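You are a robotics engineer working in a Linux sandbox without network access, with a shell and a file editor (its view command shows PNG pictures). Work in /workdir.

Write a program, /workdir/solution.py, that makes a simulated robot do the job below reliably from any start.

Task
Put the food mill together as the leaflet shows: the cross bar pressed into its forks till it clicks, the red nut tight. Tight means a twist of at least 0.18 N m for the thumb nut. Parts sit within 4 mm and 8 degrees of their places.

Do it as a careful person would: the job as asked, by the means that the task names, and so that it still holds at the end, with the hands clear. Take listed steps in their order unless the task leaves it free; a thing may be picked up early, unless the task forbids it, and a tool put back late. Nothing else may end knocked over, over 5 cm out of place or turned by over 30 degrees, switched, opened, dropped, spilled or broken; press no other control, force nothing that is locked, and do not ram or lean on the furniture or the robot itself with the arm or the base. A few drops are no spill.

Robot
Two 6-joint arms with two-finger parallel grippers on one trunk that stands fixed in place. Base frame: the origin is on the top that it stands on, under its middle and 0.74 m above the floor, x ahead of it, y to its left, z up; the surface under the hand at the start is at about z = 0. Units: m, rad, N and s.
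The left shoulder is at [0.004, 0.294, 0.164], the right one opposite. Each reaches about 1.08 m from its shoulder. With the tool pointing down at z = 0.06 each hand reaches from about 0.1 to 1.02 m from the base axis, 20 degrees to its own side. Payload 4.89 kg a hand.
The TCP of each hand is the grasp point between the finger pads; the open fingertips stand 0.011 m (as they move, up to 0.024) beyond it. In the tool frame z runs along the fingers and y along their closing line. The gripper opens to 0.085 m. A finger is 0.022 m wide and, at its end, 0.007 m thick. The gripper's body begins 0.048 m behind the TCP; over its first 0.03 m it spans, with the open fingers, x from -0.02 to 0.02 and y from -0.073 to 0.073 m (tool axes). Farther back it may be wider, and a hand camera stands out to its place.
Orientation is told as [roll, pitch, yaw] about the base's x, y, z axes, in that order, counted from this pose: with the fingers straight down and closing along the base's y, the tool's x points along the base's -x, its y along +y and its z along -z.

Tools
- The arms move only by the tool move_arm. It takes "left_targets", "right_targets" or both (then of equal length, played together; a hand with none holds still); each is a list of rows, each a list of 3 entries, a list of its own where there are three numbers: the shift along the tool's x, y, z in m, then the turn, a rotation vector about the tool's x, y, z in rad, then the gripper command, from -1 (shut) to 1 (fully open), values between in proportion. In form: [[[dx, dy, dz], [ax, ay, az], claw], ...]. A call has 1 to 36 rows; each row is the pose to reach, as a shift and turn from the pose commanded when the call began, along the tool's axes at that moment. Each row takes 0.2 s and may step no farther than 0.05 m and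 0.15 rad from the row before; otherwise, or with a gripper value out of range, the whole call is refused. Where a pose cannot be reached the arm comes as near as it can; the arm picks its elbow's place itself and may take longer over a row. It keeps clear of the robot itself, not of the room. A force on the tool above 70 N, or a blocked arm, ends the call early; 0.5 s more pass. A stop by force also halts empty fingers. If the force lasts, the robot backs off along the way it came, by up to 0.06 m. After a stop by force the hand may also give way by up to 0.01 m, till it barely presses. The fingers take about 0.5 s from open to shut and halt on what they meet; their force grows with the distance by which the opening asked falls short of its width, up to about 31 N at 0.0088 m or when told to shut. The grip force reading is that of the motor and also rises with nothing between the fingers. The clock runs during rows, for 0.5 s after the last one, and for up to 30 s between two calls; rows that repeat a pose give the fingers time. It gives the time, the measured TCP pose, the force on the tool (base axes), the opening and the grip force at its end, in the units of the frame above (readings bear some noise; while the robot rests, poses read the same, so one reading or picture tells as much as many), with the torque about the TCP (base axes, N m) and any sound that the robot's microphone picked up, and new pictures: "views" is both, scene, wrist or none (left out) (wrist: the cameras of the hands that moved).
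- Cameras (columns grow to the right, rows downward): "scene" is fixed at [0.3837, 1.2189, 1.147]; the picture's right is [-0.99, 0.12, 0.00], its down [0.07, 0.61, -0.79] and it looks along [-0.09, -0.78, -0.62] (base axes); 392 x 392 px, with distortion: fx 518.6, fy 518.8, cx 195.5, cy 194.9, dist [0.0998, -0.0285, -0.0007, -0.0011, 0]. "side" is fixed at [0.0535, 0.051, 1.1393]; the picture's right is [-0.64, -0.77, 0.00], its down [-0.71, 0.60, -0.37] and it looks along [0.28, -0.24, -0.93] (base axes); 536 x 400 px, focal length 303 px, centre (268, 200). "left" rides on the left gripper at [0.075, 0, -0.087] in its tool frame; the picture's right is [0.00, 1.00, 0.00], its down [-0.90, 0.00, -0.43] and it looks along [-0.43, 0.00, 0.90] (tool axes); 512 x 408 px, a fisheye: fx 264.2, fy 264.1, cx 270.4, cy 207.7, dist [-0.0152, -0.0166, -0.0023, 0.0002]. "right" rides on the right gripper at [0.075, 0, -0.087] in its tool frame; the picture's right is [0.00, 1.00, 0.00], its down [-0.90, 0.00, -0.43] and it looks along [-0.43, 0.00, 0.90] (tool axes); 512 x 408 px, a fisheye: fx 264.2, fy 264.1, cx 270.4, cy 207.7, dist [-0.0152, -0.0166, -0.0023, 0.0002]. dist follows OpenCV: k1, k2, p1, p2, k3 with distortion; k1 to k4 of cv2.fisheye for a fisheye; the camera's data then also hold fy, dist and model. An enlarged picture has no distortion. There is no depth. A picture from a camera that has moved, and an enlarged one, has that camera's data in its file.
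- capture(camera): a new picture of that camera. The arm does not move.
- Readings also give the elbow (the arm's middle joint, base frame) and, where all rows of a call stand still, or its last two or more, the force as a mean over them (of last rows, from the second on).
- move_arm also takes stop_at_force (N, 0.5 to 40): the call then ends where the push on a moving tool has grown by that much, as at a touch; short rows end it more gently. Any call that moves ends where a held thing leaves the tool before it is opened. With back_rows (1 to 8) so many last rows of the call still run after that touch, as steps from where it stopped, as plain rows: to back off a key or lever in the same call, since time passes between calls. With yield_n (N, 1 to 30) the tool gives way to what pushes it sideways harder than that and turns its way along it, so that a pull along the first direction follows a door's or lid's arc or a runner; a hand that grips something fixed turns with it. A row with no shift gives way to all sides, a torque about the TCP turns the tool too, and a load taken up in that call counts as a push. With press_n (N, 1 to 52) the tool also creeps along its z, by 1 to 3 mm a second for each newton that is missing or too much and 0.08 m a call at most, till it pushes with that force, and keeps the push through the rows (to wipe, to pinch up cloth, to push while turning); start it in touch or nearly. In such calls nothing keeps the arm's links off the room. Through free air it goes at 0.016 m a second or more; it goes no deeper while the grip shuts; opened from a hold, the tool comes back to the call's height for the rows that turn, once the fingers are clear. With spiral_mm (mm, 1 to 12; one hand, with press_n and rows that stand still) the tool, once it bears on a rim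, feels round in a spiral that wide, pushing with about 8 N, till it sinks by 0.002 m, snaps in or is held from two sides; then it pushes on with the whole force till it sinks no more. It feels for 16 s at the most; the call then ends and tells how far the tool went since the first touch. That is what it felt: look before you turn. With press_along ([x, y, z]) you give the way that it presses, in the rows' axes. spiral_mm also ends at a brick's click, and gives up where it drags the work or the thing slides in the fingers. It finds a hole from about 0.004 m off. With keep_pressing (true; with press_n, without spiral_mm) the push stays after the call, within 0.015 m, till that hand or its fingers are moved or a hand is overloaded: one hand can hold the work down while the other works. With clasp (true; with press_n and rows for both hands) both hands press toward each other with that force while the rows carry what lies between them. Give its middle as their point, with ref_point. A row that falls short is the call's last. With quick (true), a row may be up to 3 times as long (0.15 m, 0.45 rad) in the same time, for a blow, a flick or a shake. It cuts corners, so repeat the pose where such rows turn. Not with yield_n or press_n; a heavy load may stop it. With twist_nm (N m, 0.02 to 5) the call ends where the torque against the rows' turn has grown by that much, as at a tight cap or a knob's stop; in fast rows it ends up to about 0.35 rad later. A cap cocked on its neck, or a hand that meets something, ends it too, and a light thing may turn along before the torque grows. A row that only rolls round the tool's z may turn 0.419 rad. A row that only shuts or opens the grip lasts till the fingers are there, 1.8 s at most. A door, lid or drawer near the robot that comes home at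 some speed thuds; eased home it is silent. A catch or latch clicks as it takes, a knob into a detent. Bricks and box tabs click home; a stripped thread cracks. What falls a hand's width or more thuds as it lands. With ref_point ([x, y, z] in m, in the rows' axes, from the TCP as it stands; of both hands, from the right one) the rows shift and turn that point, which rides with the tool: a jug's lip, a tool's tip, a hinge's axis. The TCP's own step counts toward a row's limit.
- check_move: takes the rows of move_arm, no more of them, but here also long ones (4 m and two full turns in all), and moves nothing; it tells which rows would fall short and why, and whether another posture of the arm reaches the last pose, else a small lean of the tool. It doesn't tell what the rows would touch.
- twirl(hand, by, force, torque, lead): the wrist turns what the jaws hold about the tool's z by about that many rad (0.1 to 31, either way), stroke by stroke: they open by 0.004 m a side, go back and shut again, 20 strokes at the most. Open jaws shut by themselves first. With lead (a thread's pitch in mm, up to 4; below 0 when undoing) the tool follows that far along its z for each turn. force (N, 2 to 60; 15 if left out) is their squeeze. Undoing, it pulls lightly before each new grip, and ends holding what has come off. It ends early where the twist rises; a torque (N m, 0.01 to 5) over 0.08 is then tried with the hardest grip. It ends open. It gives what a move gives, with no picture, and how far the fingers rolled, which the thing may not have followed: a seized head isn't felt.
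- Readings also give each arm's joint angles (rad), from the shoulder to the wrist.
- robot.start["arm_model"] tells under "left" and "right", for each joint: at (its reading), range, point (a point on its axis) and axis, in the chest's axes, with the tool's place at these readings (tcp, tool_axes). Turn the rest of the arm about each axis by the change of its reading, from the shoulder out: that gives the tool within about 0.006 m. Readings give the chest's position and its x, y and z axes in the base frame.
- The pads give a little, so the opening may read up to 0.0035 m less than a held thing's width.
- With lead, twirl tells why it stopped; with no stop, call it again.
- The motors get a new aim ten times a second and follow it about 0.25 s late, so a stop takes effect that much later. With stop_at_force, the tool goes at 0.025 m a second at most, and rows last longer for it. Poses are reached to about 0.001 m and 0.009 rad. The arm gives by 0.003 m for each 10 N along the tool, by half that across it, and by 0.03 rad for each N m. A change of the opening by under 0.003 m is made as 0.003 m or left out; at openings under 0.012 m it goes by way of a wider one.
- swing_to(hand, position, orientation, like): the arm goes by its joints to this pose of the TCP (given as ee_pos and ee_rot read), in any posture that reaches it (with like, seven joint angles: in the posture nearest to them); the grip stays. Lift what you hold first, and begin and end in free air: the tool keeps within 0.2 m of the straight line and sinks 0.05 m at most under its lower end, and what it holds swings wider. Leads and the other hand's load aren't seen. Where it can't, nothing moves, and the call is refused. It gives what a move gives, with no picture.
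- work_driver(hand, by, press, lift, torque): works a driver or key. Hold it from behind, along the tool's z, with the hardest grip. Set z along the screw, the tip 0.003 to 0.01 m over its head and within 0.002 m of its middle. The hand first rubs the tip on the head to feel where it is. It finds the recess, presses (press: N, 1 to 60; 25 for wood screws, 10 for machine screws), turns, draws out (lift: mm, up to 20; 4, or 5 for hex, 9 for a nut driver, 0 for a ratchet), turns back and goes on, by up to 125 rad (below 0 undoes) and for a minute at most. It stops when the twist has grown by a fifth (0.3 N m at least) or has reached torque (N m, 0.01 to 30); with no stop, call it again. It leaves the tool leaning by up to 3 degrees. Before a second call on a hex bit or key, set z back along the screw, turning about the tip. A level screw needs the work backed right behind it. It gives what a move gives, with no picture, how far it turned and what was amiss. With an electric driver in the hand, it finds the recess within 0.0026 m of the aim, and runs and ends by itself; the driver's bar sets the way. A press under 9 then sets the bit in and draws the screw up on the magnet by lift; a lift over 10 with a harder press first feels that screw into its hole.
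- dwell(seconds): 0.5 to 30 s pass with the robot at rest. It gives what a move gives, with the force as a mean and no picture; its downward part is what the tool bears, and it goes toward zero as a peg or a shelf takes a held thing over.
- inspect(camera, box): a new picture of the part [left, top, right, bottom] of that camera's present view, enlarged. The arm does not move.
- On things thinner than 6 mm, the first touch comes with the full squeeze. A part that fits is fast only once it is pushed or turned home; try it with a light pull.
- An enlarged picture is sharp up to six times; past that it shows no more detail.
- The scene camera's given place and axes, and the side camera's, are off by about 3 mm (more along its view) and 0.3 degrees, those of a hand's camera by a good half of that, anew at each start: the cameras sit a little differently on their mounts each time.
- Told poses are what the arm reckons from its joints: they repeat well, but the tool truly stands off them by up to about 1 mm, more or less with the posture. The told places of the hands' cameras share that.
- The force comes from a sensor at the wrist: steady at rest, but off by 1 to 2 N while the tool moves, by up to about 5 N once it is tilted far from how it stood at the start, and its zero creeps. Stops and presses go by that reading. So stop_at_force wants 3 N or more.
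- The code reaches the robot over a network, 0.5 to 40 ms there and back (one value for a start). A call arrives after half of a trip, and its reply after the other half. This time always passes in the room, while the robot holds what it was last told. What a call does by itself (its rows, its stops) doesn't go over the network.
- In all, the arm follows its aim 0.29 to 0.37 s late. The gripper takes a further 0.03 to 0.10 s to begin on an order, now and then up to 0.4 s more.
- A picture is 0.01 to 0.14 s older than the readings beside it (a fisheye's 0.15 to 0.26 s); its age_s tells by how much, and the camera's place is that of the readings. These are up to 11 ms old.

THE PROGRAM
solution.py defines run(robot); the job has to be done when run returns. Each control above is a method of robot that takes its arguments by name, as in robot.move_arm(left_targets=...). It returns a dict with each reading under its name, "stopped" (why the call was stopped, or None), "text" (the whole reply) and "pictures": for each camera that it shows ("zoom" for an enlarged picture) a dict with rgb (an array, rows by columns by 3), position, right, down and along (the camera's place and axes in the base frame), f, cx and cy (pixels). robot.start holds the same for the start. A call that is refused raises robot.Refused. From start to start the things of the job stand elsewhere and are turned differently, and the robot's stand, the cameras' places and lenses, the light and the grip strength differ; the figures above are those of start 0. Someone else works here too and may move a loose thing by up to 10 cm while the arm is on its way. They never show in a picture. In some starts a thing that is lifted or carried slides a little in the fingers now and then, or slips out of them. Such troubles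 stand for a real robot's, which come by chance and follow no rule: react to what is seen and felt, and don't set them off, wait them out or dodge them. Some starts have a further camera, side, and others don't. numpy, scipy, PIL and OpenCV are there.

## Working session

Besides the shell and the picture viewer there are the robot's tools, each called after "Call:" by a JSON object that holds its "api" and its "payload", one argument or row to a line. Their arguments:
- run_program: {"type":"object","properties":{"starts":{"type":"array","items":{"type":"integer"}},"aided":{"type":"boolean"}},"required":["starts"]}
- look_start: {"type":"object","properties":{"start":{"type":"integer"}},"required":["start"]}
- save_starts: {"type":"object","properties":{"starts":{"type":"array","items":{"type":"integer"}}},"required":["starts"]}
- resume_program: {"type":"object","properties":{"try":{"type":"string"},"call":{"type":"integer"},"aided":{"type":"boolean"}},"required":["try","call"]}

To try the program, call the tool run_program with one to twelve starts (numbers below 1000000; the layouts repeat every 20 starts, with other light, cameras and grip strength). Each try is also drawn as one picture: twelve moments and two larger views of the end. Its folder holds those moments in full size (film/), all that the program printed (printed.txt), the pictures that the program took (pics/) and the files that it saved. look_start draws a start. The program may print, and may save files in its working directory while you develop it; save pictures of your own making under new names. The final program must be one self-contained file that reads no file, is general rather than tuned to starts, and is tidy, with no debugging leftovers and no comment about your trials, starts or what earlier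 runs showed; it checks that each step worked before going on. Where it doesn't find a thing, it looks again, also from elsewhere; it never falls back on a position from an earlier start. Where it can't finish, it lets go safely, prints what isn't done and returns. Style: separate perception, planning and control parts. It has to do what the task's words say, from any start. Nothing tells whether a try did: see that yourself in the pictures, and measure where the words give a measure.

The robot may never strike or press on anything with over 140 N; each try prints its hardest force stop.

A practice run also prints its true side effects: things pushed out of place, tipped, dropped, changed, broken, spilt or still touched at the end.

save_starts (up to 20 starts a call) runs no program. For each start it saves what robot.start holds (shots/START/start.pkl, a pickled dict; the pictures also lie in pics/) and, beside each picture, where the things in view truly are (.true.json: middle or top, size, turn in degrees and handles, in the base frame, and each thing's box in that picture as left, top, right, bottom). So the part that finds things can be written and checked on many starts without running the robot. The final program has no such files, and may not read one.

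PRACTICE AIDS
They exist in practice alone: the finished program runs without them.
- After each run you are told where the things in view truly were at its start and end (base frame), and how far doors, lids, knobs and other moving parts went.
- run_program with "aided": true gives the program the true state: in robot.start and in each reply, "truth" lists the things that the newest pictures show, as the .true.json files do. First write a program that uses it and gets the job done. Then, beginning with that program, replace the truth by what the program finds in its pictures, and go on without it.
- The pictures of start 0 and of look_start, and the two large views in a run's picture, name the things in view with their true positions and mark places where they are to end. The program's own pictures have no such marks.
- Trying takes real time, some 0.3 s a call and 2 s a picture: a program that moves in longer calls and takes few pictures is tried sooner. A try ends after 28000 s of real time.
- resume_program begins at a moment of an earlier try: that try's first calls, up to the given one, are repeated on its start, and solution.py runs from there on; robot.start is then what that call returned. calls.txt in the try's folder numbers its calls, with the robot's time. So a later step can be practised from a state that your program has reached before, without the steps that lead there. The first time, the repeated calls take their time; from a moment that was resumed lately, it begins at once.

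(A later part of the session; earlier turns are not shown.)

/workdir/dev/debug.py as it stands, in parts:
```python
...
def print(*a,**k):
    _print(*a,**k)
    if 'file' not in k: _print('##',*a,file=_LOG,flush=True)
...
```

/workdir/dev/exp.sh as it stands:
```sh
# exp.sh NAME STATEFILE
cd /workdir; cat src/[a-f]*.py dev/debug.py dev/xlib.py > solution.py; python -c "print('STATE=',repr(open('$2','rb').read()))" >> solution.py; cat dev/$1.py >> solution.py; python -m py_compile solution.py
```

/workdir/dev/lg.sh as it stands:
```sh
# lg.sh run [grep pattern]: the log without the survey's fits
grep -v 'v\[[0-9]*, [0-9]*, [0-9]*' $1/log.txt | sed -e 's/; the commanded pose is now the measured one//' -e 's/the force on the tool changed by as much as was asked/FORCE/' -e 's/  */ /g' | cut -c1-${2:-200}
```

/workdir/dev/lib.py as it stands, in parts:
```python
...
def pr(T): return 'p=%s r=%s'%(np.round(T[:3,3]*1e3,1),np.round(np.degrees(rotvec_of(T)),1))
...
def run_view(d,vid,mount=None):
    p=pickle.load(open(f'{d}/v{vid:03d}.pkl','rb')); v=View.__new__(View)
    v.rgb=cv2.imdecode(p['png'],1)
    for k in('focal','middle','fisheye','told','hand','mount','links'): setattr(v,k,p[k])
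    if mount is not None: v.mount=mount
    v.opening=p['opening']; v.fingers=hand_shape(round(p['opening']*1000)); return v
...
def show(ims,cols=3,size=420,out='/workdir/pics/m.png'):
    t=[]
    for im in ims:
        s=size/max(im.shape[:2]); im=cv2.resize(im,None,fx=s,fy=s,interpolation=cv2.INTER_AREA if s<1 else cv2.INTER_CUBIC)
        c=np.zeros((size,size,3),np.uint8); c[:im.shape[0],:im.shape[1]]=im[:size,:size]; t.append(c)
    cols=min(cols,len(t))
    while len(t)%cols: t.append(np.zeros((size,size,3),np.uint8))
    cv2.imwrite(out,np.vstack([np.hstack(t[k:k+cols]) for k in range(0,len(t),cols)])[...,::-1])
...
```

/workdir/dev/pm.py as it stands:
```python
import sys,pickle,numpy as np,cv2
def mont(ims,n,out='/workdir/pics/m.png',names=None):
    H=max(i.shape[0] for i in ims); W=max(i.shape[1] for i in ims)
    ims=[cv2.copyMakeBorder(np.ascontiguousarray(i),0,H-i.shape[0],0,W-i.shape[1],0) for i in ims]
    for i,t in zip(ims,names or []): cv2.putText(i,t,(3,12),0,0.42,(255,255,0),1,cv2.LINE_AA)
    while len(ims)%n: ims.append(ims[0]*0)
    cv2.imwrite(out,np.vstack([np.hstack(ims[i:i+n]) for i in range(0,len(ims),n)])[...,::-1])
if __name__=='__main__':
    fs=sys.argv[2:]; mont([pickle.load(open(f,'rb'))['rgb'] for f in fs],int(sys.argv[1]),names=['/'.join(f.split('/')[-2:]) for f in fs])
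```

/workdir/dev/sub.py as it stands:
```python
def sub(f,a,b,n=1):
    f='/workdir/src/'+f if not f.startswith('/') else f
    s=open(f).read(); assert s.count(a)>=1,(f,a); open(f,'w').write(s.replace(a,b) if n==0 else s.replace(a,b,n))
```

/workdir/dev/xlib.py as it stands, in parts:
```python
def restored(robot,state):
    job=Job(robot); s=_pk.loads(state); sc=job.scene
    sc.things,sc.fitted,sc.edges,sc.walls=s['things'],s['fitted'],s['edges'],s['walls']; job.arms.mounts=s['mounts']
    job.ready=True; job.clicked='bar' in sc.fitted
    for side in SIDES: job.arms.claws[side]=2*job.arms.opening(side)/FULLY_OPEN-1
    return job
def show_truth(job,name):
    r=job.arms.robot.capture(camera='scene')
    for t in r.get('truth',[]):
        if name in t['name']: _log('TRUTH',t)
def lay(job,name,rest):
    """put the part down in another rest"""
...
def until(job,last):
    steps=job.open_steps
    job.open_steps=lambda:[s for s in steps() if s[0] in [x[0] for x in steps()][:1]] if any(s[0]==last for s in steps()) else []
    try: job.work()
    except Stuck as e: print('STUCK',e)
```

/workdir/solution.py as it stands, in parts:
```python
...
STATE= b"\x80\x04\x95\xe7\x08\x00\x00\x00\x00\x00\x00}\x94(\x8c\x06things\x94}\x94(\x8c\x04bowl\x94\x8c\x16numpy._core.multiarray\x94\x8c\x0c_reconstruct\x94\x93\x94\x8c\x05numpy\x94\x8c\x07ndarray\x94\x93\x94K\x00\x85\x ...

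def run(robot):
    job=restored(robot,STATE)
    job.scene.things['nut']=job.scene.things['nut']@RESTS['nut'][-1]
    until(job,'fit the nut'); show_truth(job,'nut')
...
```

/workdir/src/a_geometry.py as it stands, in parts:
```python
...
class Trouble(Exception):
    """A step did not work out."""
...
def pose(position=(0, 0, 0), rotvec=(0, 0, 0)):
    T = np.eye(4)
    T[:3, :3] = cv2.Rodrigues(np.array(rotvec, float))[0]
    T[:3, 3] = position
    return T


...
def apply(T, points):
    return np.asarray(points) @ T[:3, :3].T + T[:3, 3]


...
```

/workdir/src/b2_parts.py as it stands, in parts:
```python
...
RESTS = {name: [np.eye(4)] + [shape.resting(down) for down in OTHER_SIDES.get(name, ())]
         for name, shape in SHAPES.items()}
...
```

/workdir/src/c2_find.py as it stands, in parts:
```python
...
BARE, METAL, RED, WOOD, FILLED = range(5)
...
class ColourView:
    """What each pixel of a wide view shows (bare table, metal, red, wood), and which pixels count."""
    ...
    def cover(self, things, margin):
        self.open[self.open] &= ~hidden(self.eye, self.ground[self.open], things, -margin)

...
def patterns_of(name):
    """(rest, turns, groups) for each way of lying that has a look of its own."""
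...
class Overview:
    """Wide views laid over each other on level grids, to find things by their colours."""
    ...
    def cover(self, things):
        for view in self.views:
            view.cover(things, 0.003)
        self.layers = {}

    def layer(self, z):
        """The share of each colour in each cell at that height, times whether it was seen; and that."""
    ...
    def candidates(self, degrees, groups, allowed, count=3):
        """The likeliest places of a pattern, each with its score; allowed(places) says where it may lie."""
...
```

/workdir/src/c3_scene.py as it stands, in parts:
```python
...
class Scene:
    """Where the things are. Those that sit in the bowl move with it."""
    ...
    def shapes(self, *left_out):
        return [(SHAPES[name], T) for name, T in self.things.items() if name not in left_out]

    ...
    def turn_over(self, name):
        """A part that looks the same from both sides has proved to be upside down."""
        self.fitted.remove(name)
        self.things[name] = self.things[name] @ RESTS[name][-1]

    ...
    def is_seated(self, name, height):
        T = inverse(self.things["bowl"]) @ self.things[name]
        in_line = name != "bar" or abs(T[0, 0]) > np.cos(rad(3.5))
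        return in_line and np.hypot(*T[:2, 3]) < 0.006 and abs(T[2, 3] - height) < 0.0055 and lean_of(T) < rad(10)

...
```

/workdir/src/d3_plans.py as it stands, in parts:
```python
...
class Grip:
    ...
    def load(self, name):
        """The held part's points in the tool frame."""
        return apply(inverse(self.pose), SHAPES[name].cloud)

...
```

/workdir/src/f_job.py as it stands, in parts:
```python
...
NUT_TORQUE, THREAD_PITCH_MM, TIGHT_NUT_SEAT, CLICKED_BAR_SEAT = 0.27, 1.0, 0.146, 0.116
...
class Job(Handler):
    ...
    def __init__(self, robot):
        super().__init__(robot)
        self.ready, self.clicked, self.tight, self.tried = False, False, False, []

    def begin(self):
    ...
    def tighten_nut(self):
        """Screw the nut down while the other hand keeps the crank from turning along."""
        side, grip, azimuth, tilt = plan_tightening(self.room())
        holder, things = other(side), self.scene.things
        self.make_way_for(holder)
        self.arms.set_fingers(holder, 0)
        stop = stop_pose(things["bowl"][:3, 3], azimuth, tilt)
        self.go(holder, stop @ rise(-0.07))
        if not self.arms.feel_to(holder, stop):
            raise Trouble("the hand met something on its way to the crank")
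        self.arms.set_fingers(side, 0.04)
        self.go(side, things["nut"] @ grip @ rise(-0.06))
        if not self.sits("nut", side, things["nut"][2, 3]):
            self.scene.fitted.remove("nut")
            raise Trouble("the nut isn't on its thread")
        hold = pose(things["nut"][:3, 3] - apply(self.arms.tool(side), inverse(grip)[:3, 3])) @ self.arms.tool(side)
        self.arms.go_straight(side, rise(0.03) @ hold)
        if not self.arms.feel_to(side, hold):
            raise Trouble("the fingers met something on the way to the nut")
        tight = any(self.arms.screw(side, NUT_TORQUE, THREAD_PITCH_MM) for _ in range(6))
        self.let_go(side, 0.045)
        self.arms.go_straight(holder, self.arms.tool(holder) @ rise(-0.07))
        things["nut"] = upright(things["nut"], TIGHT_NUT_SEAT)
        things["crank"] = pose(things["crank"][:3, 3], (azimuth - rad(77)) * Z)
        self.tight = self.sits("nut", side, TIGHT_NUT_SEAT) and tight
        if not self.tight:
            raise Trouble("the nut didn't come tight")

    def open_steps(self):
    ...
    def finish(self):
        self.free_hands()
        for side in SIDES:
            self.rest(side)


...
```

Call:
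{"api": "resume_program", "payload": {
  "try": "runs/030_start66",
  "call": 140,
  "aided": true
}}

```text
start 66: the program ran to its end; ended at 798 s after 82 calls; force stops 0; side effects: none; picture: runs/031_start66/film.png
truly, at the start (base frame, m): food mill bowl middle [0.328, 0.164, 0.064], turned 3.0 degrees; sieve disc middle [0.13, -0.239, 0.014], turned 120.0 degrees; paddle middle [0.358, -0.323, 0.056], turned -29.0 degrees; mill crank middle [0.268, -0.085, 0.02], turned -145.0 degrees; cross bar middle [0.103, 0.136, 0.005], turned 104.0 degrees; thumb nut middle [0.081, -0.105, 0.008], turned -95.0 degrees; leaflet middle [0.574, 0.02, 0.133], turned -90.0 degrees; paddle stand middle [0.325, -0.227, 0.016], turned -84.0 degrees
truly, at the end (base frame, m): food mill bowl middle [0.328, 0.164, 0.064], turned 3.0 degrees; sieve disc middle [0.331, 0.12, 0.058], turned -177.0 degrees; paddle middle [0.331, 0.119, 0.103], turned -94.0 degrees; mill crank middle [0.328, 0.083, 0.148], turned 176.0 degrees; cross bar middle [0.331, 0.12, 0.121], turned -177.0 degrees; thumb nut middle [0.331, 0.118, 0.154], turned -77.0 degrees; leaflet middle [0.574, 0.02, 0.133], turned -90.0 degrees; paddle stand middle [0.325, -0.227, 0.016], turned -84.0 degrees
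Done: fit the nut.
the nut didn't come tight
```

```bash
cd /workdir; sh dev/lg.sh runs/031_start66 230 | grep -v "^c.* move . n[0-9]* p=" | cut -c1-260
```

```text
 state1 after c0
> mount nut
 plan nut left move rest [ 0. -0.1] tilt -56 grip [-15.4 -4.1 -9.8] 0.1s
> grasp nut left
 fit1 nut v[0, 1] sup 0.96 p=[ 80.8 -105.1 15.3] r=[-15.8 179.3 0.1] | d p=[ 0.8 3.7 -0.7] r=[ 0.1 -0. 9.9]
c6 t298 move l n8 {'stop_at_force': 5} p=[ 125.8 -108.8 44.7] F=[-0.4 -1.1 -0.9] open=39.6 head pan, tilt: [-0.086, 1.15]
 fit2 nut v[2, 3] sup 0.96 p=[ 80.4 -105.2 15.2] r=[-15.9 179.3 0.1] | d p=[-0.5 -0. -0.8] r=[ 0. -0. 0.1]
c10 t303 move l n9 {'stop_at_force': 5} p=[ 96.2 -106.9 25.3] F=[-0.4 -0.8 -0.7] open=39.6 head pan, tilt: [-0.086, 1.15]
> set_down
 fit3 nut v[4, 5] sup 0.92 p=[460.3 491.6 46.5] r=[-84.9 48.5 69.6] | d p=[0.8 0.6 0.6] r=[ 0. -0.4 -0.4]
 fit4 nut v[4, 5] sup 0.92 p=[460.2 491.9 46.4] r=[-84.8 48.5 69.5] | d p=[0.6 0.6 0.9] r=[ 0.2 -0.4 -0.4]
c18 t328 move l n10 {'stop_at_force': 4} p=[465.4 482.9 29.6] F=[ 0.8 -0.1 1.7] open=26.7 head pan, tilt: [-0.086, 1.15] | stopped in row 10 (left hand): FORCE; the commanded pose now lies on the row's line, as far along as the to
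 state2 after c20
> mount nut
 plan nut left move rest [ 0. -0.1] tilt -34 grip [-11.7 -3.1 29.2] 0.1s
> grasp nut left
 fit5 nut v[6, 7] sup 0.60 p=[465.7 490.8 12.2] r=[-87.3 46.2 72.4] | d p=[-1.2 -2.8 -0. ] r=[0. 0. 4.3]
 fit6 nut v[6, 7] sup 0.87 p=[464.9 490.6 12.2] r=[-81.8 57.1 76. ] | d p=[-1.7 -0.7 -0.3] r=[ 9.1 2.3 -0.2]
c25 t342 move l n8 {'stop_at_force': 5} p=[456.2 548.5 47.9] F=[-0.7 -0.2 -3. ] open=39.6 head pan, tilt: [-0.086, 1.15]
 fit7 nut v[8, 9] sup 0.55 p=[465.8 490.8 12.2] r=[-86.7 47. 71.5] | d p=[ 0.6 -2.4 -0. ] r=[0. 0. 3.4]
 fit8 nut v[8, 9] sup 0.82 p=[464.8 490.7 12.4] r=[-81.8 57.1 76.1] | d p=[0.1 0.2 0.2] r=[0. 0.1 0. ]
c29 t347 move l n8 {'stop_at_force': 5} p=[459.7 520.3 28.9] F=[ 0. 0.5 -3.1] open=39.6 head pan, tilt: [-0.086, 1.15]
> set_down
 fit9 nut v[10, 11] sup 0.85 p=[499.8 498.6 34.1] r=[-0.3 -0.7 90.7] | d p=[1.5 0.7 0.3] r=[-0. 0.1 -0.8]
 fit10 nut v[10, 11] sup 0.83 p=[499.6 499.5 33.8] r=[-0.2 -0.8 90.7] | d p=[1. 0.7 1. ] r=[-0. -0.1 -0.8]
c37 t366 move l n10 {'stop_at_force': 4} p=[505.1 485.3 29.5] F=[ 0.8 -0.6 0.4] open=26.7 head pan, tilt: [-0.086, 1.15]
 state3 after c39
> mount nut
 plan nut left fit rest [ 0. -0.1] tilt 0 grip [ 0. 0. 27.1] 1.0s
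> grasp nut left
 fit11 nut v[12, 13] sup 0.93 p=[500.5 500.5 -1.4] r=[ 0.1 -0.1 90.3] | d p=[-0.1 -0.1 -1.4] r=[-0. -0.1 0.2]
c44 t377 move l n8 {'stop_at_force': 5} p=[501.3 500.5 61.2] F=[ 0.4 -0.1 -0.2] open=40.8 head pan, tilt: [-0.086, 1.15]
 fit12 nut v[14, 15] sup 0.91 p=[500.3 500.2 -1.4] r=[ 0. -0.1 90.3] | d p=[-0.3 0.2 -1.4] r=[-0.1 -0.1 0. ]
c48 t381 move l n8 {'stop_at_force': 5} p=[500. 500.1 26.4] F=[ 0.2 -0.3 -0.1] open=40.8 head pan, tilt: [-0.086, 1.15]
> insert
> aim
 fit13 nut v[16, 17] sup 0.83 p=[339. 138.4 177. ] r=[ 0.2 0.2 49.3] | d p=[0.2 0.5 0.4] r=[-0.1 0.3 0.1]
 fit14 nut v[16, 17] sup 0.83 p=[339.1 138.6 176.8] r=[ 0.4 0.2 49.4] | d p=[0. 0.5 0.6] r=[-0.3 0.1 -0. ]
 fit15 bowl v[16] sup 0.80 p=[331.1 120. -1.7] r=[-0.1 -0. 3.3] | d p=[-0.2 0.1 -0. ] r=[-0. 0. -0.2]
 fit16 paddle v[16, 18] sup 0.80 p=[331. 119.4 45.8] r=[ 0.6 -0.3 153.9] | d p=[-0.5 0.5 -0.2] r=[-0.5 -0.2 -0.3]
c56 t394 move l n9 {'stop_at_force': 4} p=[332. 118.6 179.3] F=[ 0.5 -0.5 0. ] open=26.7 head pan, tilt: [-0.086, 1.15]
> sits nut left
 fit17 bowl v[19] sup 0.83 p=[331.3 119.9 -1.7] r=[-0.1 -0. 3.6] | d p=[ 0.2 -0.1 0. ] r=[0. 0. 0.2]
 fit18 nut v[19, 20] sup 0.63 p=[331. 116.9 151.9] r=[ 1.4 -1.7 47.5] | d p=[-1.9 -0.6 -0.1] r=[ 0.5 -2. -1.8]
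 fit19 nut v[19, 20] sup 0.91 p=[331.4 119.6 145.7] r=[ 3.3 2.3 49.6] | d p=[ 0.4 0.9 -6.3] r=[3.9 0.7 0.3]
## Done: fit the nut.
TRUTH {'name': 'thumb nut', 'centre': [0.332, 0.119, 0.154], 'size': [0.027, 0.027, 0.016], 'yaw': -26.0, 'tilt': 176, 'foot_top_z': [0.145, 0.163]}
> tighten_nut
c63 t409 move l n11 {'stop_at_force': 5} p=[382.6 182.1 159.3] F=[-1.1 -0.4 -2.7] open=0.0 head pan, tilt: [-0.086, 1.15]
> sits nut right
 fit20 bowl v[21] sup 0.85 p=[330.5 120.6 -1.4] r=[-0.1 -0. 3. ] | d p=[-0.8 0.8 0.2] r=[ 0. 0. -0.6]
 fit21 nut v[21, 22] sup 0.88 p=[330.7 120.3 145.8] r=[ 3.4 2.5 49.6] | d p=[ 0.1 -0.2 -0.1] r=[0.2 0.2 0.6]
 fit22 nut v[21, 22] sup 0.89 p=[330.8 120.4 145.7] r=[ 3.5 2.5 49.6] | d p=[ 0.1 -0.2 -0.2] r=[0.2 0.2 0.6]
c69 t420 move r n7 {'stop_at_force': 5} p=[330.7 121. 173.3] F=[-0.2 -0.5 -0.1] open=39.9 head pan, tilt: [-0.086, 1.15]
c70 t483 twir r n0 {'by': 20, 'lead': 1.0, 'torque': 0.27} p=[332. 119.9 175.4] F=[ 0.4 -0.1 -0.8] open=40.5 head pan, tilt: [-0.086, 1.15] | fingers rolled: 18.675 | strokes: 7
c71 t546 twir r n0 {'by': 20, 'lead': 1.0, 'torque': 0.27} p=[331.6 119.5 176.9] F=[ 0. -0.5 -0.9] open=40.5 head pan, tilt: [-0.086, 1.15] | fingers rolled: 15.708 | strokes: 6
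c72 t608 twir r n0 {'by': 20, 'lead': 1.0, 'torque': 0.27} p=[331.6 119.6 178.1] F=[-0.2 0. -0.8] open=39.6 head pan, tilt: [-0.086, 1.15] | fingers rolled: 15.708 | strokes: 6
c73 t669 twir r n0 {'by': 20, 'lead': 1.0, 'torque': 0.27} p=[330.9 118.7 179.8] F=[-0.4 -0.5 -1.2] open=39.6 head pan, tilt: [-0.086, 1.15] | fingers rolled: 15.708 | strokes: 6
c74 t730 twir r n0 {'by': 20, 'lead': 1.0, 'torque': 0.27} p=[330.9 119.4 179. ] F=[-0.7 0.1 -0.8] open=40.5 head pan, tilt: [-0.086, 1.15] | fingers rolled: 15.708 | strokes: 6
c75 t792 twir r n0 {'by': 20, 'lead': 1.0, 'torque': 0.27} p=[330.9 118.5 180.3] F=[ 0.1 0. -0.5] open=39.6 head pan, tilt: [-0.086, 1.15] | fingers rolled: 15.708 | strokes: 6
> sits nut right
 fit23 bowl v[23] sup 0.85 p=[330.5 120.5 -1.5] r=[-0.1 -0. 3.3] | d p=[-0.1 -0.1 -0.1] r=[ 0. -0. 0.3]
 fit24 nut v[23, 24] sup 0.83 p=[331.3 119.3 145.8] r=[ 3.6 -2.3 58. ] | d p=[-0.2 -1. -0.1] r=[ 2.2 -3.4 8.2]
 fit25 nut v[23, 24] sup 0.80 p=[331.3 119.2 145.7] r=[ 3.1 -1.6 57.9] | d p=[-0.3 -1.1 -0.2] r=[ 2.1 -2.7 8. ]
## the nut didn't come tight
TRUTH {'name': 'thumb nut', 'centre': [0.331, 0.118, 0.154], 'size': [0.027, 0.027, 0.016], 'yaw': -77.0, 'tilt': 176, 'foot_top_z': [0.145, 0.164]}
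```

View /workdir/runs/031_start66/film.png

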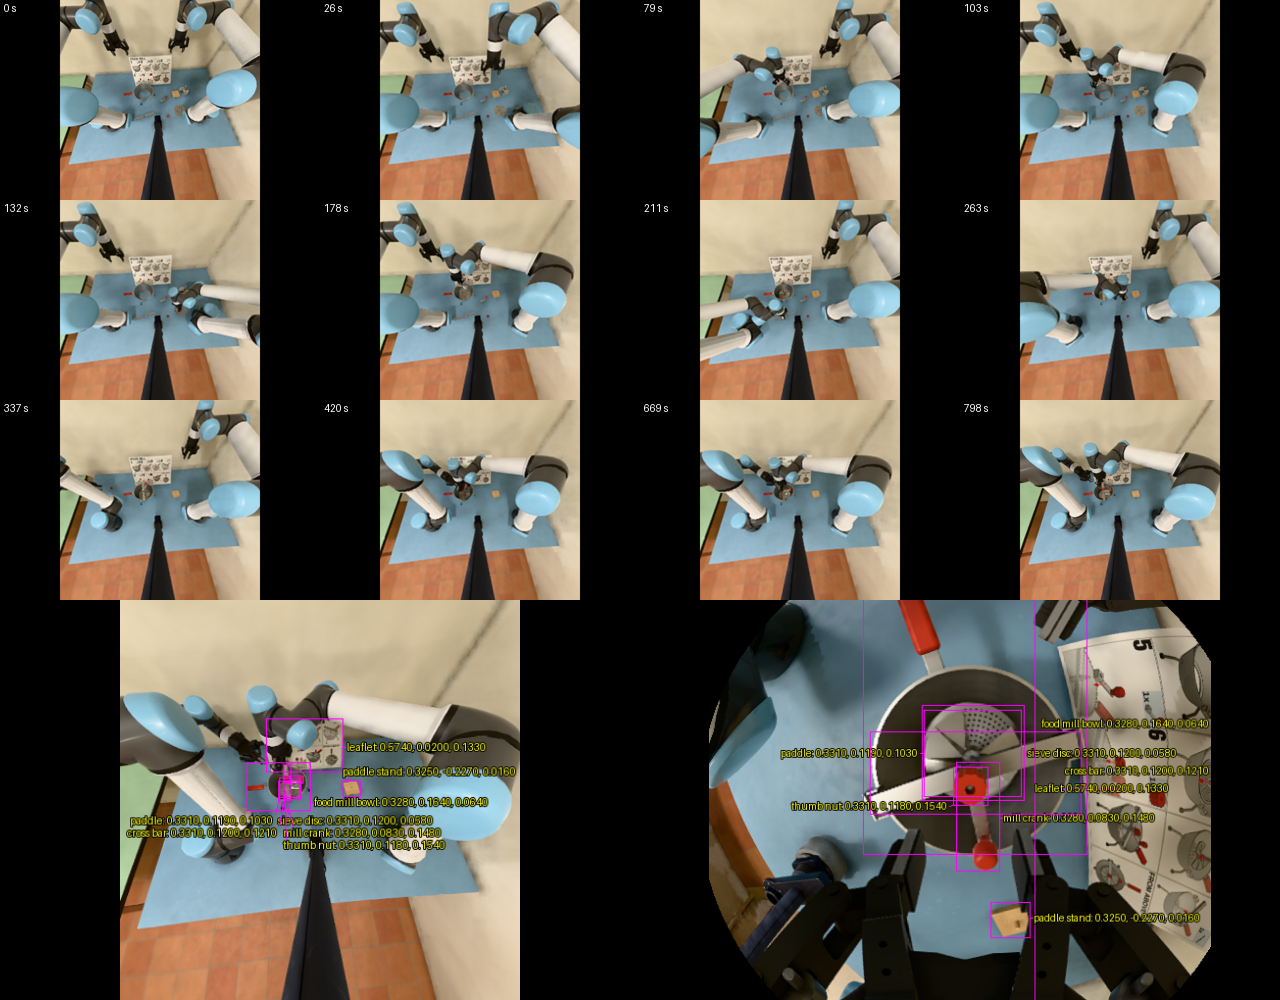

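```bash
cd /workdir; export OMP_NUM_THREADS=1; python - <<'E'
exec(open('/workdir/dev/sub.py').read())
sub('c3_scene.py','''abs(T[2, 3] - height) < 0.0055 and''','''-0.01 < T[2, 3] - height < 0.0055 and''')
sub('f_job.py','''        self.ready, self.clicked, self.tight, self.tried = False, False, False, []
''','''        self.ready = self.clicked = self.threaded = self.tight = False
        self.tried = []
''')
sub('f_job.py','''        hold = pose(things["nut"][:3, 3] - apply(''','''        self.threaded |= things["nut"][2, 3] - things["bowl"][2, 3] > TIGHT_NUT_SEAT + 0.0035
        hold = pose(things["nut"][:3, 3] - apply(''')
sub('f_job.py','for _ in range(6))','for _ in range(5))')
sub('f_job.py','''        if not self.tight:
            raise Trouble("the nut didn't come tight")
''','''        if not (tight or self.threaded):
            print("The nut doesn't catch this way up; turning it over.")
            self.scene.turn_over("nut")
        elif not self.tight:
            raise Trouble("the nut didn't come tight")
''')
E
cat > dev/x_odd.py <<'E'

def run(robot):
    job=restored(robot,STATE)
    for name,k in (('paddle',1),('crank',1),('nut',1)):
        lay(job,name,RESTS[name][k]); show_truth(job,name)
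    for name in ('paddle','crank','nut'): job.scene.things.pop(name)
    until(job,'tighten the nut')
    job.finish()
E
sh dev/exp.sh x_odd runs/030_start66/state2.pkl
```

```text
(no output)
```

Call:
{"api": "resume_program", "payload": {
  "try": "runs/030_start66",
  "call": 58,
  "aided": true
}}

```text
start 66: the program crashed; ended at 239 s after 41 calls; force stops 0; side effects: none; picture: runs/032_start66/film.png
truly, at the start (base frame, m): food mill bowl middle [0.328, 0.164, 0.064], turned 3.0 degrees; sieve disc middle [0.13, -0.239, 0.014], turned 120.0 degrees; paddle middle [0.358, -0.323, 0.056], turned -29.0 degrees; mill crank middle [0.268, -0.085, 0.02], turned -145.0 degrees; cross bar middle [0.103, 0.136, 0.005], turned 104.0 degrees; thumb nut middle [0.081, -0.105, 0.008], turned -95.0 degrees; leaflet middle [0.574, 0.02, 0.133], turned -90.0 degrees; paddle stand middle [0.325, -0.227, 0.016], turned -84.0 degrees
truly, at the end (base frame, m): food mill bowl middle [0.328, 0.164, 0.064], turned 3.0 degrees; sieve disc middle [0.331, 0.12, 0.058], turned -177.0 degrees; paddle middle [0.459, -0.396, 0.026], turned 60.0 degrees; mill crank middle [0.461, 0.35, 0.012], turned 60.0 degrees; cross bar middle [0.103, 0.136, 0.005], turned 104.0 degrees; thumb nut middle [0.081, -0.105, 0.008], turned -95.0 degrees; paddle stand middle [0.325, -0.227, 0.016], turned -84.0 degrees; leaflet middle [0.574, 0.02, 0.133], turned -90.0 degrees
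Traceback (most recent call last):
  File "solution.py", line 2162, in run
    lay(job,name,RESTS[name][k]); show_truth(job,name)
    ~~~^^^^^^^^^^^^^^^^^^^^^^^^^
  File "solution.py", line 2151, in lay
    raise Exception('no grip')
Exception: no grip
```

```bash
cd /workdir; tail -2 runs/032_start66/calls.txt; grep TRUTH runs/032_start66/log.txt; cat > dev/x_odd2.py <<'E'

def run(robot):
    job=restored(robot,STATE)
    for name in ('paddle','crank'): job.scene.things.pop(name)
    until(job,'fit the crank')
    job.finish()
E
sh dev/exp.sh x_odd2 runs/030_start66/state2.pkl
```

```text
98 238.6 s move_arm
99 238.6 s capture
TRUTH {'name': 'paddle', 'centre': [0.459, -0.396, 0.026], 'size': [0.112, 0.11, 0.112], 'yaw': 60.0, 'tilt': 115, 'foot_top_z': [-0.063, 0.114]}
TRUTH {'name': 'paddle stand', 'centre': [0.325, -0.227, 0.016], 'size': [0.08, 0.08, 0.032], 'yaw': -84.0, 'tilt': 0, 'foot_top_z': [0.0, 0.032]}
TRUTH {'name': 'mill crank', 'centre': [0.461, 0.35, 0.012], 'size': [0.024, 0.092, 0.04], 'yaw': 60.0, 'tilt': 88, 'foot_top_z': [-0.001, 0.025]}
```

Call:
{"api": "resume_program", "payload": {
  "try": "runs/032_start66",
  "call": 99,
  "aided": false
}}

```text
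start 66: the program ran to its end; ended at 1638 s after 336 calls; force stops 0; side effects: none; picture: runs/033_start66/film.png
truly, at the start (base frame, m): food mill bowl middle [0.328, 0.164, 0.064], turned 3.0 degrees; sieve disc middle [0.13, -0.239, 0.014], turned 120.0 degrees; paddle middle [0.358, -0.323, 0.056], turned -29.0 degrees; mill crank middle [0.268, -0.085, 0.02], turned -145.0 degrees; cross bar middle [0.103, 0.136, 0.005], turned 104.0 degrees; thumb nut middle [0.081, -0.105, 0.008], turned -95.0 degrees; leaflet middle [0.574, 0.02, 0.133], turned -90.0 degrees; paddle stand middle [0.325, -0.227, 0.016], turned -84.0 degrees
truly, at the end (base frame, m): food mill bowl middle [0.328, 0.164, 0.064], turned 3.0 degrees; sieve disc middle [0.331, 0.12, 0.058], turned -177.0 degrees; paddle middle [0.459, -0.396, 0.026], turned 60.0 degrees; mill crank middle [0.461, 0.35, 0.012], turned 60.0 degrees; cross bar middle [0.103, 0.136, 0.005], turned 104.0 degrees; thumb nut middle [0.081, -0.105, 0.008], turned -95.0 degrees; paddle stand middle [0.325, -0.227, 0.016], turned -84.0 degrees; leaflet middle [0.574, 0.02, 0.133], turned -90.0 degrees
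Trying again: the paddle is gone from its place.
Trying again: the paddle is gone from its place.
Trying again: the paddle is gone from its place.
Trying again: the paddle is gone from its place.
Trying again: the paddle is gone from its place.
Trying again: the paddle is gone from its place.
Trying again: the paddle is gone from its place.
Trying again: the paddle is gone from its place.
Trying again: the paddle is gone from its place.
STUCK too many tries to fit the paddle
```

```bash
cd /workdir; grep -e " paddle v" -e "^##" -e "plan" -e "^> " runs/033_start66/log.txt | sed -e 's/  */ /g' | cut -c1-170 | head -70
```

```text
> mount paddle
> survey bowl paddle
 fit30 paddle v[0, 1, 2, 3, 4, 5] sup 0.35 p=[ 457.9 -404.2 -0.5] r=[ 0. -0. 39.9] | d p=[ 8. -1. -0.5] r=[ 0. -0. -2.1]
 fit31 paddle v[0, 1, 2, 3, 4, 5] sup 0.35 p=[ 459.3 -405.2 -2.4] r=[ 3.2 -1.8 38.2] | d p=[ 8.3 -2.7 -2.4] r=[ 2.3 -2.8 -3.8]
 fit32 paddle v[0, 1, 2, 3, 4, 5] sup 0.30 p=[ 475. -409.4 0.3] r=[-0. -0.1 34.3] | d p=[-8.2 0.8 0.3] r=[-0. -0.1 -1.7]
 fit33 paddle v[0, 1, 2, 3, 4, 5] sup 0.38 p=[ 471.8 -417.2 -6.4] r=[ -0.7 -10.3 33.6] | d p=[-15.5 -3.6 -6.4] r=[-3.8 -9.4 -2.3]
 fit34 paddle v[0, 1, 2, 3, 4, 5] sup 0.13 p=[ 438.4 -436.5 0.1] r=[ -0. 0.1 130.7] | d p=[ 0.7 -5.5 0.1] r=[ 0. 0. -1.3]
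 fit35 paddle v[0, 1, 2, 3, 4, 5] sup 0.20 p=[ 424.9 -440. -5. ] r=[-12.6 5.1 146.1] | d p=[ 7.1 6.9 -5. ] r=[-0.3 10.2 14.5]
 fit36 paddle v[0, 1, 2, 3, 4, 5] sup 0.19 p=[ 551. -680.3 -0.2] r=[ -0. -0. 172.5] | d p=[ 0.4 -1.6 -0.2] r=[-0. 0. -1.5]
 fit37 paddle v[0, 1, 2, 3, 4, 5] sup 0.28 p=[ 549.2 -684.2 4.8] r=[ -2.8 21.7 -176.6] | d p=[ 1.8 2.5 -9.2] r=[-13.9 -2.5 8. ]
 fit38 paddle v[0, 1, 2, 3, 4, 5] sup 0.28 p=[ 578.8 -697.9 0.3] r=[ -0. -0. 171.8] | d p=[-0.7 0.9 0.3] r=[-0. 0. -2.2]
 fit39 paddle v[0, 1, 2, 3, 4, 5] sup 0.26 p=[ 578.2 -694.3 6.3] r=[ -1.7 -4.1 170.7] | d p=[ 0.3 -2.7 -7.7] r=[-2.8 1. -3.2]
 fit40 paddle v[0, 1, 2, 3, 4, 5] sup 0.23 p=[ 506.5 -701.7 0. ] r=[ -0. -0. 172.2] | d p=[-3.1 -1.6 0. ] r=[-0. 0. -1.8]
 fit41 paddle v[0, 1, 2, 3, 4, 5] sup 0.29 p=[ 501.8 -701.5 -5.5] r=[ 3.4 -20.6 174.4] | d p=[ 1.6 -1.2 -19.5] r=[-13.3 -2.9 1.6]
 fit42 paddle v[0, 1, 2, 3, 4, 5] sup 0.32 p=[ 585.7 -661.2 49.5] r=[-69.8 105.6 64.8] | d p=[-8.8 2.5 0.7] r=[ 0. -0. 10.1]
 fit43 paddle v[0, 1, 2, 3, 4, 5] sup 0.25 p=[ 587.3 -656.8 55.2] r=[-66.6 108.6 67.3] | d p=[-4.1 2.2 6.6] r=[ 3.5 -1.2 8.6]
 fit44 paddle v[0, 1, 2, 3, 4, 5] sup 0.15 p=[ 603.9 -650.2 49. ] r=[-57.6 109.8 58.4] | d p=[-2.3 3.5 0.2] r=[-0. 0. -1.4]
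 fit45 paddle v[0, 1, 2, 3, 4, 5] sup 0.21 p=[ 600.9 -645.6 55.7] r=[-60.8 111.4 52. ] | d p=[-2.3 4. 3.3] r=[-2. 5.3 -1.9]
 fit46 paddle v[0, 1, 2, 3, 4, 5] sup 0.14 p=[ 569.2 -609.1 48.7] r=[ 61.7 97.5 -16.3] | d p=[ 0.3 1.9 -0.1] r=[-0. 0. -1.5]
 fit47 paddle v[0, 1, 2, 3, 4, 5] sup 0.23 p=[ 564.5 -607.8 38.9] r=[ 55. 96.3 -18.6] | d p=[-1.1 -0.5 -5.6] r=[-4.8 -3.2 1.4]
> look_into_bowl paddle
 fit49 paddle v[6, 7, 8] sup 0.36 p=[326.7 120. 50.8] r=[-6.4 -2.9 61.4] | d p=[-2. 3.8 3.8] r=[-6.6 0.8 -1.7]
 fit50 paddle v[6, 7, 8] sup 0.34 p=[336.3 124.3 52.5] r=[ 0.6 5.3 81.2] | d p=[ 5.2 -4.3 5.5] r=[3.4 3.4 3.1]
 fit51 paddle v[6, 7, 8] sup 0.35 p=[328.4 121.8 52. ] r=[-7.1 -3.3 92.9] | d p=[1.9 2.5 5. ] r=[-6.5 2.6 -0.1]
 fit52 paddle v[6, 7, 8] sup 0.34 p=[329.1 123.6 47.8] r=[ -7.8 -1.9 117.1] | d p=[4. 0.7 0.8] r=[-5.1 4.3 9.1]
 fit53 paddle v[6, 7, 8] sup 0.39 p=[328.5 121.7 47. ] r=[ -7.6 -1.4 123.3] | d p=[ 2.7 1.2 -0. ] r=[-4. 4.9 0.2]
 fit54 paddle v[6, 7, 8] sup 0.38 p=[328.5 121.5 47.6] r=[ -9.1 -0.6 127.3] | d p=[2.8 0.5 0.6] r=[ -3.1 6.7 -10.6]
 fit55 paddle v[6, 7, 8] sup 0.38 p=[328.2 121.7 51.4] r=[ -9.1 1. 147.6] | d p=[ 3.2 -0.2 4.4] r=[-0.9 6.7 -5.3]
 fit56 paddle v[6, 7, 8] sup 0.36 p=[327.3 121. 46.2] r=[ -8.8 3.3 164.1] | d p=[ 3.8 -0.2 -0.8] r=[ 1.7 6.3 -3.8]
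 fit57 paddle v[6, 7, 8] sup 0.39 p=[327.4 122.8 49. ] r=[ 9.9 -3.9 -178.1] | d p=[ 3.4 -2.9 2. ] r=[ 2.7 6.3 -1.6]
 fit58 paddle v[6, 7, 8] sup 0.39 p=[327.4 122. 49.6] r=[ 8.7 -5. -166.2] | d p=[ 2.9 -3. 2.6] r=[ 4.3 5.3 -4.7]
 fit59 paddle v[6, 7, 8] sup 0.35 p=[329.7 121.7 56.5] r=[ 9.1 -5.8 -148.7] | d p=[ 0.2 -2. 9.5] r=[ 6.1 5.2 -2.2]
 fit60 paddle v[6, 7, 8] sup 0.36 p=[326.5 121.2 52.4] r=[ 5. -5.4 -140.5] | d p=[ 2.1 -4.1 5.4] r=[ 5.3 1.8 -8.8]
 fit61 paddle v[6, 7, 8] sup 0.36 p=[336.9 122.3 49.1] r=[ -6.4 -1.7 -113.5] | d p=[-4.6 4.2 2.1] r=[-1.6 -5.4 3.3]
 fit62 paddle v[6, 7, 8] sup 0.37 p=[336. 122.9 49.8] r=[ -6.2 0.2 -97.5] | d p=[-3.8 4.3 2.8] r=[-3.6 -4.1 4.3]
 fit63 paddle v[6, 7, 8] sup 0.35 p=[329.2 124.1 46.1] r=[ 2.2 -5.8 -80.4] | d p=[-4.1 -1.6 -0.9] r=[ 5.2 -2.5 6.4]
 fit64 paddle v[6, 7, 8] sup 0.36 p=[328.7 123.4 47.3] r=[ 0.8 -6.1 -60.5] | d p=[-3.9 -1.2 0.3] r=[ 4.1 -4.3 11.3]
 fit65 paddle v[6, 7, 8] sup 0.36 p=[328.3 122.5 47.8] r=[ 0.7 -7.8 -51.3] | d p=[-3.5 -1. 0.8] r=[ 4.2 -6.3 5.5]
 fit66 paddle v[6, 7, 8] sup 0.36 p=[328.1 121.6 47.7] r=[ 0.3 -6. -48.8] | d p=[-3.2 -0.8 0.7] r=[ 2.3 -5.3 -7. ]
 fit67 paddle v[6, 7, 8] sup 0.35 p=[327.7 122.3 50.3] r=[ -0.1 -6.1 -26.5] | d p=[-3.9 0.5 3.3] r=[ 1.3 -5.9 0.3]
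 fit68 paddle v[6, 7, 8] sup 0.37 p=[327.1 121.6 47.2] r=[ -2.5 -6. -10. ] | d p=[-4.1 0.7 0.2] r=[-1.8 -6.2 1.8]
 fit69 paddle v[6, 7, 8] sup 0.38 p=[327. 122.4 51.4] r=[-1.9 -5.5 2.3] | d p=[-3.8 2.6 4.4] r=[-2.1 -5.5 -0.9]
 fit70 paddle v[6, 7, 8] sup 0.39 p=[327.8 121.5 49.9] r=[-3.1 -5.9 14.8] | d p=[-2.6 2.4 2.9] r=[-4. -5.3 -3.3]
 fit71 paddle v[6, 7, 8] sup 0.36 p=[327.9 122.3 54.9] r=[-3.6 -5.9 29.2] | d p=[-1.4 3.6 7.9] r=[-5.1 -4.6 -3.9]
 fit72 paddle v[6, 7, 8] sup 0.34 p=[326.6 120.1 49.7] r=[-5.2 -3.3 44.7] | d p=[-3. 3.3 2.7] r=[-5.9 -0.9 -3.4]
 fit73 paddle v[4, 5, 9] sup 0.29 p=[ 454.9 -403.5 -0.1] r=[-0. 0. 40.9] | d p=[ 6.2 1.6 -0.1] r=[ 0. 0. -1.1]
 fit74 paddle v[4, 5, 9] sup 0.36 p=[ 458.4 -403.1 -1.7] r=[ 5.9 -6.5 42.6] | d p=[ 9.1 -0.5 -1.7] r=[ 3.1 -8. 0.7]
 fit75 paddle v[4, 5, 9] sup 0.34 p=[ 476.1 -408.8 -0.1] r=[ 0. -0.1 34.3] | d p=[-7. 0.6 -0.1] r=[-0. -0.1 -1.7]
 fit76 paddle v[4, 5, 9] sup 0.46 p=[ 478.4 -408.6 -4. ] r=[ 0.8 -11.6 37.3] | d p=[-5. -0.5 -4. ] r=[ -2.7 -11. 1.4]
 fit77 paddle v[4, 5, 9] sup 0.20 p=[ 437.9 -434.7 -0. ] r=[ -0. 0.1 132.1] | d p=[ 2.4 -6.3 -0. ] r=[0. 0. 0.1]
 fit78 paddle v[4, 5, 9] sup 0.24 p=[ 428.8 -442. -1.1] r=[ -1. 12.2 130.7] | d p=[ 3.1 5.3 -1.1] r=[ 8.6 4.7 -0.9]
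 fit79 paddle v[4, 5, 9] sup 0.14 p=[ 503.2 -702.5 -0.1] r=[ -0. -0. 173.6] | d p=[ 0.1 -0.5 -0.1] r=[-0. 0. -0.4]
 fit80 paddle v[4, 5, 9] sup 0.20 p=[ 502.9 -701.9 11.2] r=[ 0.8 -8. 177.5] | d p=[ 0.5 -1. -2.8] r=[-5.1 -0.8 3.7]
 fit81 paddle v[4, 5, 9] sup 0.13 p=[ 473.7 -701.2 -0.1] r=[ -0. 0. 172.2] | d p=[-0.2 -1.8 -0.1] r=[ 0. 0. -1.8]
 fit82 paddle v[4, 5, 9] sup 0.19 p=[ 470.7 -702.7 11.1] r=[ -2.5 -7.2 178.6] | d p=[ 2.6 0.1 -2.9] r=[-4.7 1.4 4.8]
 fit83 paddle v[4, 5, 9] sup 0.15 p=[ 434.7 -703.7 0.1] r=[ -0. 0. 172.8] | d p=[-0.5 0.7 0.1] r=[-0. 0. -1.2]
 fit84 paddle v[4, 5, 9] sup 0.24 p=[ 431.4 -703.4 11.6] r=[ -1.5 7.6 -177.5] | d p=[ 2.7 0.8 -2.4] r=[-4.8 -1.2 8.3]
 fit85 paddle v[4, 5, 9] sup 0.23 p=[673.7 442.9 49.1] r=[141.4 -25.9 -90.9] | d p=[-3. 0.8 0.3] r=[ 0. -0. 0.4]
 fit86 paddle v[4, 5, 9] sup 0.26 p=[669.5 443.6 55.2] r=[143.6 -28.5 -87.8] | d p=[-1.6 -1.2 3.9] r=[ 1.4 2.4 -1. ]
 fit87 paddle v[4, 5, 9] sup 0.14 p=[673.7 412.6 49.1] r=[141.3 -24.8 -90.6] | d p=[-2.6 1.7 0.2] r=[ 0. -0. 1.3]
 fit88 paddle v[4, 5, 9] sup 0.16 p=[665.2 410.8 47.6] r=[145.7 -26.5 -87.4] | d p=[ 2.2 -0.4 -4.5] r=[ 0.1 3.9 -0.2]
 fit89 paddle v[4, 5, 9] sup 0.18 p=[674. 375.9 49.1] r=[141.3 -25.3 -90.7] | d p=[-2.8 2.1 0.2] r=[-0. -0. 0.8]
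 fit90 paddle v[4, 5, 9] sup 0.38 p=[667.7 375.4 55. ] r=[152.4 -22.6 -72.8] | d p=[-8.5 7. -4.7] r=[ 4.1 13.2 4.3]
 fit91 paddle v[5, 9, 10] sup 0.25 p=[ 454.9 -404.9 -0. ] r=[-0. 0. 41.5] | d p=[ 5.2 0.5 -0. ] r=[-0. 0. -0.5]
 fit92 paddle v[5, 9, 10] sup 0.29 p=[ 458.1 -404.4 -1.9] r=[ 0.8 -3.4 37.6] | d p=[ 8. -1.3 -1.9] r=[-0.5 -3.3 -4.4]
 fit93 paddle v[5, 9, 10] sup 0.24 p=[501. 715.3 0.1] r=[ -0. 0. 107.3] | d p=[ 0.5 -0.3 0.1] r=[ 0. 0. -0.7]
 fit94 paddle v[5, 9, 10] sup 0.30 p=[498.7 717.4 3.5] r=[ -6.5 10.7 105.3] | d p=[3.2 1.2 3.5] r=[ 4.2 10. -2.4]
 fit95 paddle v[5, 9, 10] sup 0.25 p=[ 476.3 -408.4 -0.2] r=[ 0. -0. 42.4] | d p=[-5.5 1.4 -0.2] r=[-0. -0. 0.4]
 fit96 paddle v[5, 9, 10] sup 0.41 p=[ 475.1 -410. -9.1] r=[ 1.3 -15.1 41.8] | d p=[-7.4 1. -9.1] r=[ -4.1 -14.2 0.1]
 fit97 paddle v[5, 9, 10] sup 0.31 p=[592.5 731.6 0. ] r=[-0. -0. 0.4] | d p=[-2. 1.5 0. ] r=[-0. -0. 0.4]
```

```bash
cd /workdir; export OMP_NUM_THREADS=1; cat > dev/t23.py <<'E'
exec(open('/workdir/dev/lib.py').read())
d='runs/033_start66'; vs=[run_view(d,k) for k in range(6)]
st=pickle.load(open('runs/030_start66/state2.pkl','rb')); s=Scene(); s.things,s.fitted,s.edges,s.walls=st['things'],st['fitted'],st['edges'],st['walls']
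s.things.pop('paddle'); s.things.pop('crank')
o=Overview([ColourView(v) for v in vs]); o.cover(s.shapes())
L=o.layer(0.015); im=(np.dstack([L[...,FILLED],L[...,FILLED]*(1-L[...,RED]),1-L[...,-1]*0.7])*255).clip(0,255).astype(np.uint8)
ims=[vs[3].rgb,vs[5].rgb,vs[2].rgb,im[::-1,::-1].copy()]
show(ims,2,700)
print([ (k,[ (round(sc,2),pr(T)) for sc,T in o.candidates(dg,gr,lambda p:np.ones(len(p),bool)&(np.linalg.norm(p-(0.46,-0.4),axis=1)<0.1))]) for k,(r,dg,gr) in enumerate(patterns_of('paddle'))])
E
python dev/t23.py; grep " crank v" runs/033_start66/log.txt | head -14 | sed -e 's/  */ /g' | cut -c1-150
```

```text
[(0, [(np.float64(0.37), 'p=[ 451.3 -408.8    0. ] r=[ 0.  0. 42.]'), (np.float64(0.33), 'p=[ 482.1 -405.2    0. ] r=[ 0.  0. 36.]'), (np.float64(0.3), 'p=[ 434.8 -440.7    0. ] r=[  0.   0. 132.]')]), (1, [(np.float64(0.4), 'p=[ 450.6 -406.8    0. ] r=[ 0.  0. 48.]'), (np.float64(0.34), 'p=[ 480.9 -402.2    0. ] r=[ 0.  0. 24.]'), (np.float64(0.33), 'p=[ 428.8 -428.7    0. ] r=[  0.   0. 132.]')]), (2, [(np.float64(0.44), 'p=[ 431.5 -450.     0. ] r=[  -0.   -0. -144.]'), (np.float64(0.37), 'p=[ 459.7 -395.8    0. ] r=[  0.   0. 108.]'), (np.float64(0.37), 'p=[ 418.6 -421.2    0. ] r=[  -0.   -0. -156.]')])]
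 fit6 crank v[0, 1, 2, 3, 4, 5] sup 0.63 p=[488.4 325. 0.9] r=[ 0. 0. 59.2] | d p=[ 5. -4.2 0.9] r=[ 0. -0. -0.8]
 fit7 crank v[0, 1, 2, 3, 4, 5] sup 0.63 p=[486.9 325.6 4.6] r=[ 1.7 -4.6 59.2] | d p=[ 4.7 -2.7 4.6] r=[-0.8 -4.7 -0.8]
 fit8 crank v[0, 1, 2, 3, 4, 5] sup 0.43 p=[ 45.4 725.4 0.3] r=[ 0. -0. 100.] | d p=[2.1 3.4 0.3] r=[ 0. -0. 0.]
 fit9 crank v[0, 1, 2, 3, 4, 5] sup 0.45 p=[ 50.8 724.3 -3. ] r=[11.3 -7.5 91.5] | d p=[ 0.1 -1.8 -3. ] r=[ 1.4 -12.1 -8.1]
 fit10 crank v[0, 1, 2, 3, 4, 5] sup 0.23 p=[ 32.9 749.8 -0.1] r=[ -0. -0. 130.5] | d p=[-0.7 2.8 -0.1] r=[-0. 0. 0.5]
 fit11 crank v[0, 1, 2, 3, 4, 5] sup 0.30 p=[ 41.4 763.5 16.4] r=[ 2.5 13.9 126.5] | d p=[ 4.3 -12.5 16.4] r=[11. 3. -3.]
 fit12 crank v[0, 1, 2, 3, 4, 5] sup 0.66 p=[481. 315.3 9.8] r=[-47. 80.9 47.8] | d p=[-2. 1.6 -1.3] r=[ 0. -0.1 1.3]
 fit13 crank v[0, 1, 2, 3, 4, 5] sup 0.69 p=[482.6 315.2 6.8] r=[-46.5 75.3 46.4] | d p=[-0.2 -0.6 -4.6] r=[-3.3 -4.6 1. ]
 fit14 crank v[0, 1, 2, 3, 4, 5] sup 0.62 p=[ 466.4 -377.6 11.2] r=[ 119.7 14.1 -119.5] | d p=[-2. -0.9 0.1] r=[ 0. 0. -3.5]
 fit15 crank v[0, 1, 2, 3, 4, 5] sup 0.70 p=[ 467.7 -375.6 10.9] r=[ 132.5 14.7 -114.9] | d p=[-3.6 -4.6 -5.2] r=[-3.1 8.7 -7.8]
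 fit16 crank v[0, 1, 2, 3, 4, 5] sup 0.17 p=[382.5 425.2 11.2] r=[ 87.9 54.7 -87.4] | d p=[-6.4 -2.6 0.1] r=[ 0. -0. 4.8]
 fit17 crank v[0, 1, 2, 3, 4, 5] sup 0.17 p=[381.4 424.2 9.2] r=[ 84. 54.1 -87.9] | d p=[-5.6 -2.5 -0.9] r=[ 0.1 -3. 6.6]
 fit18 crank v[0, 1, 2, 3, 4, 5] sup 0.67 p=[553.5 231.5 11.2] r=[ 69.6 -68.8 69.1] | d p=[-0.2 -1.9 0.1] r=[ 0. 0. -0.3]
 fit19 crank v[0, 1, 2, 3, 4, 5] sup 0.66 p=[552.6 231.5 9.7] r=[ 64.7 -62.3 72.3] | d p=[-1.9 -1.1 1.9] r=[0.8 7.7 0.3]
```

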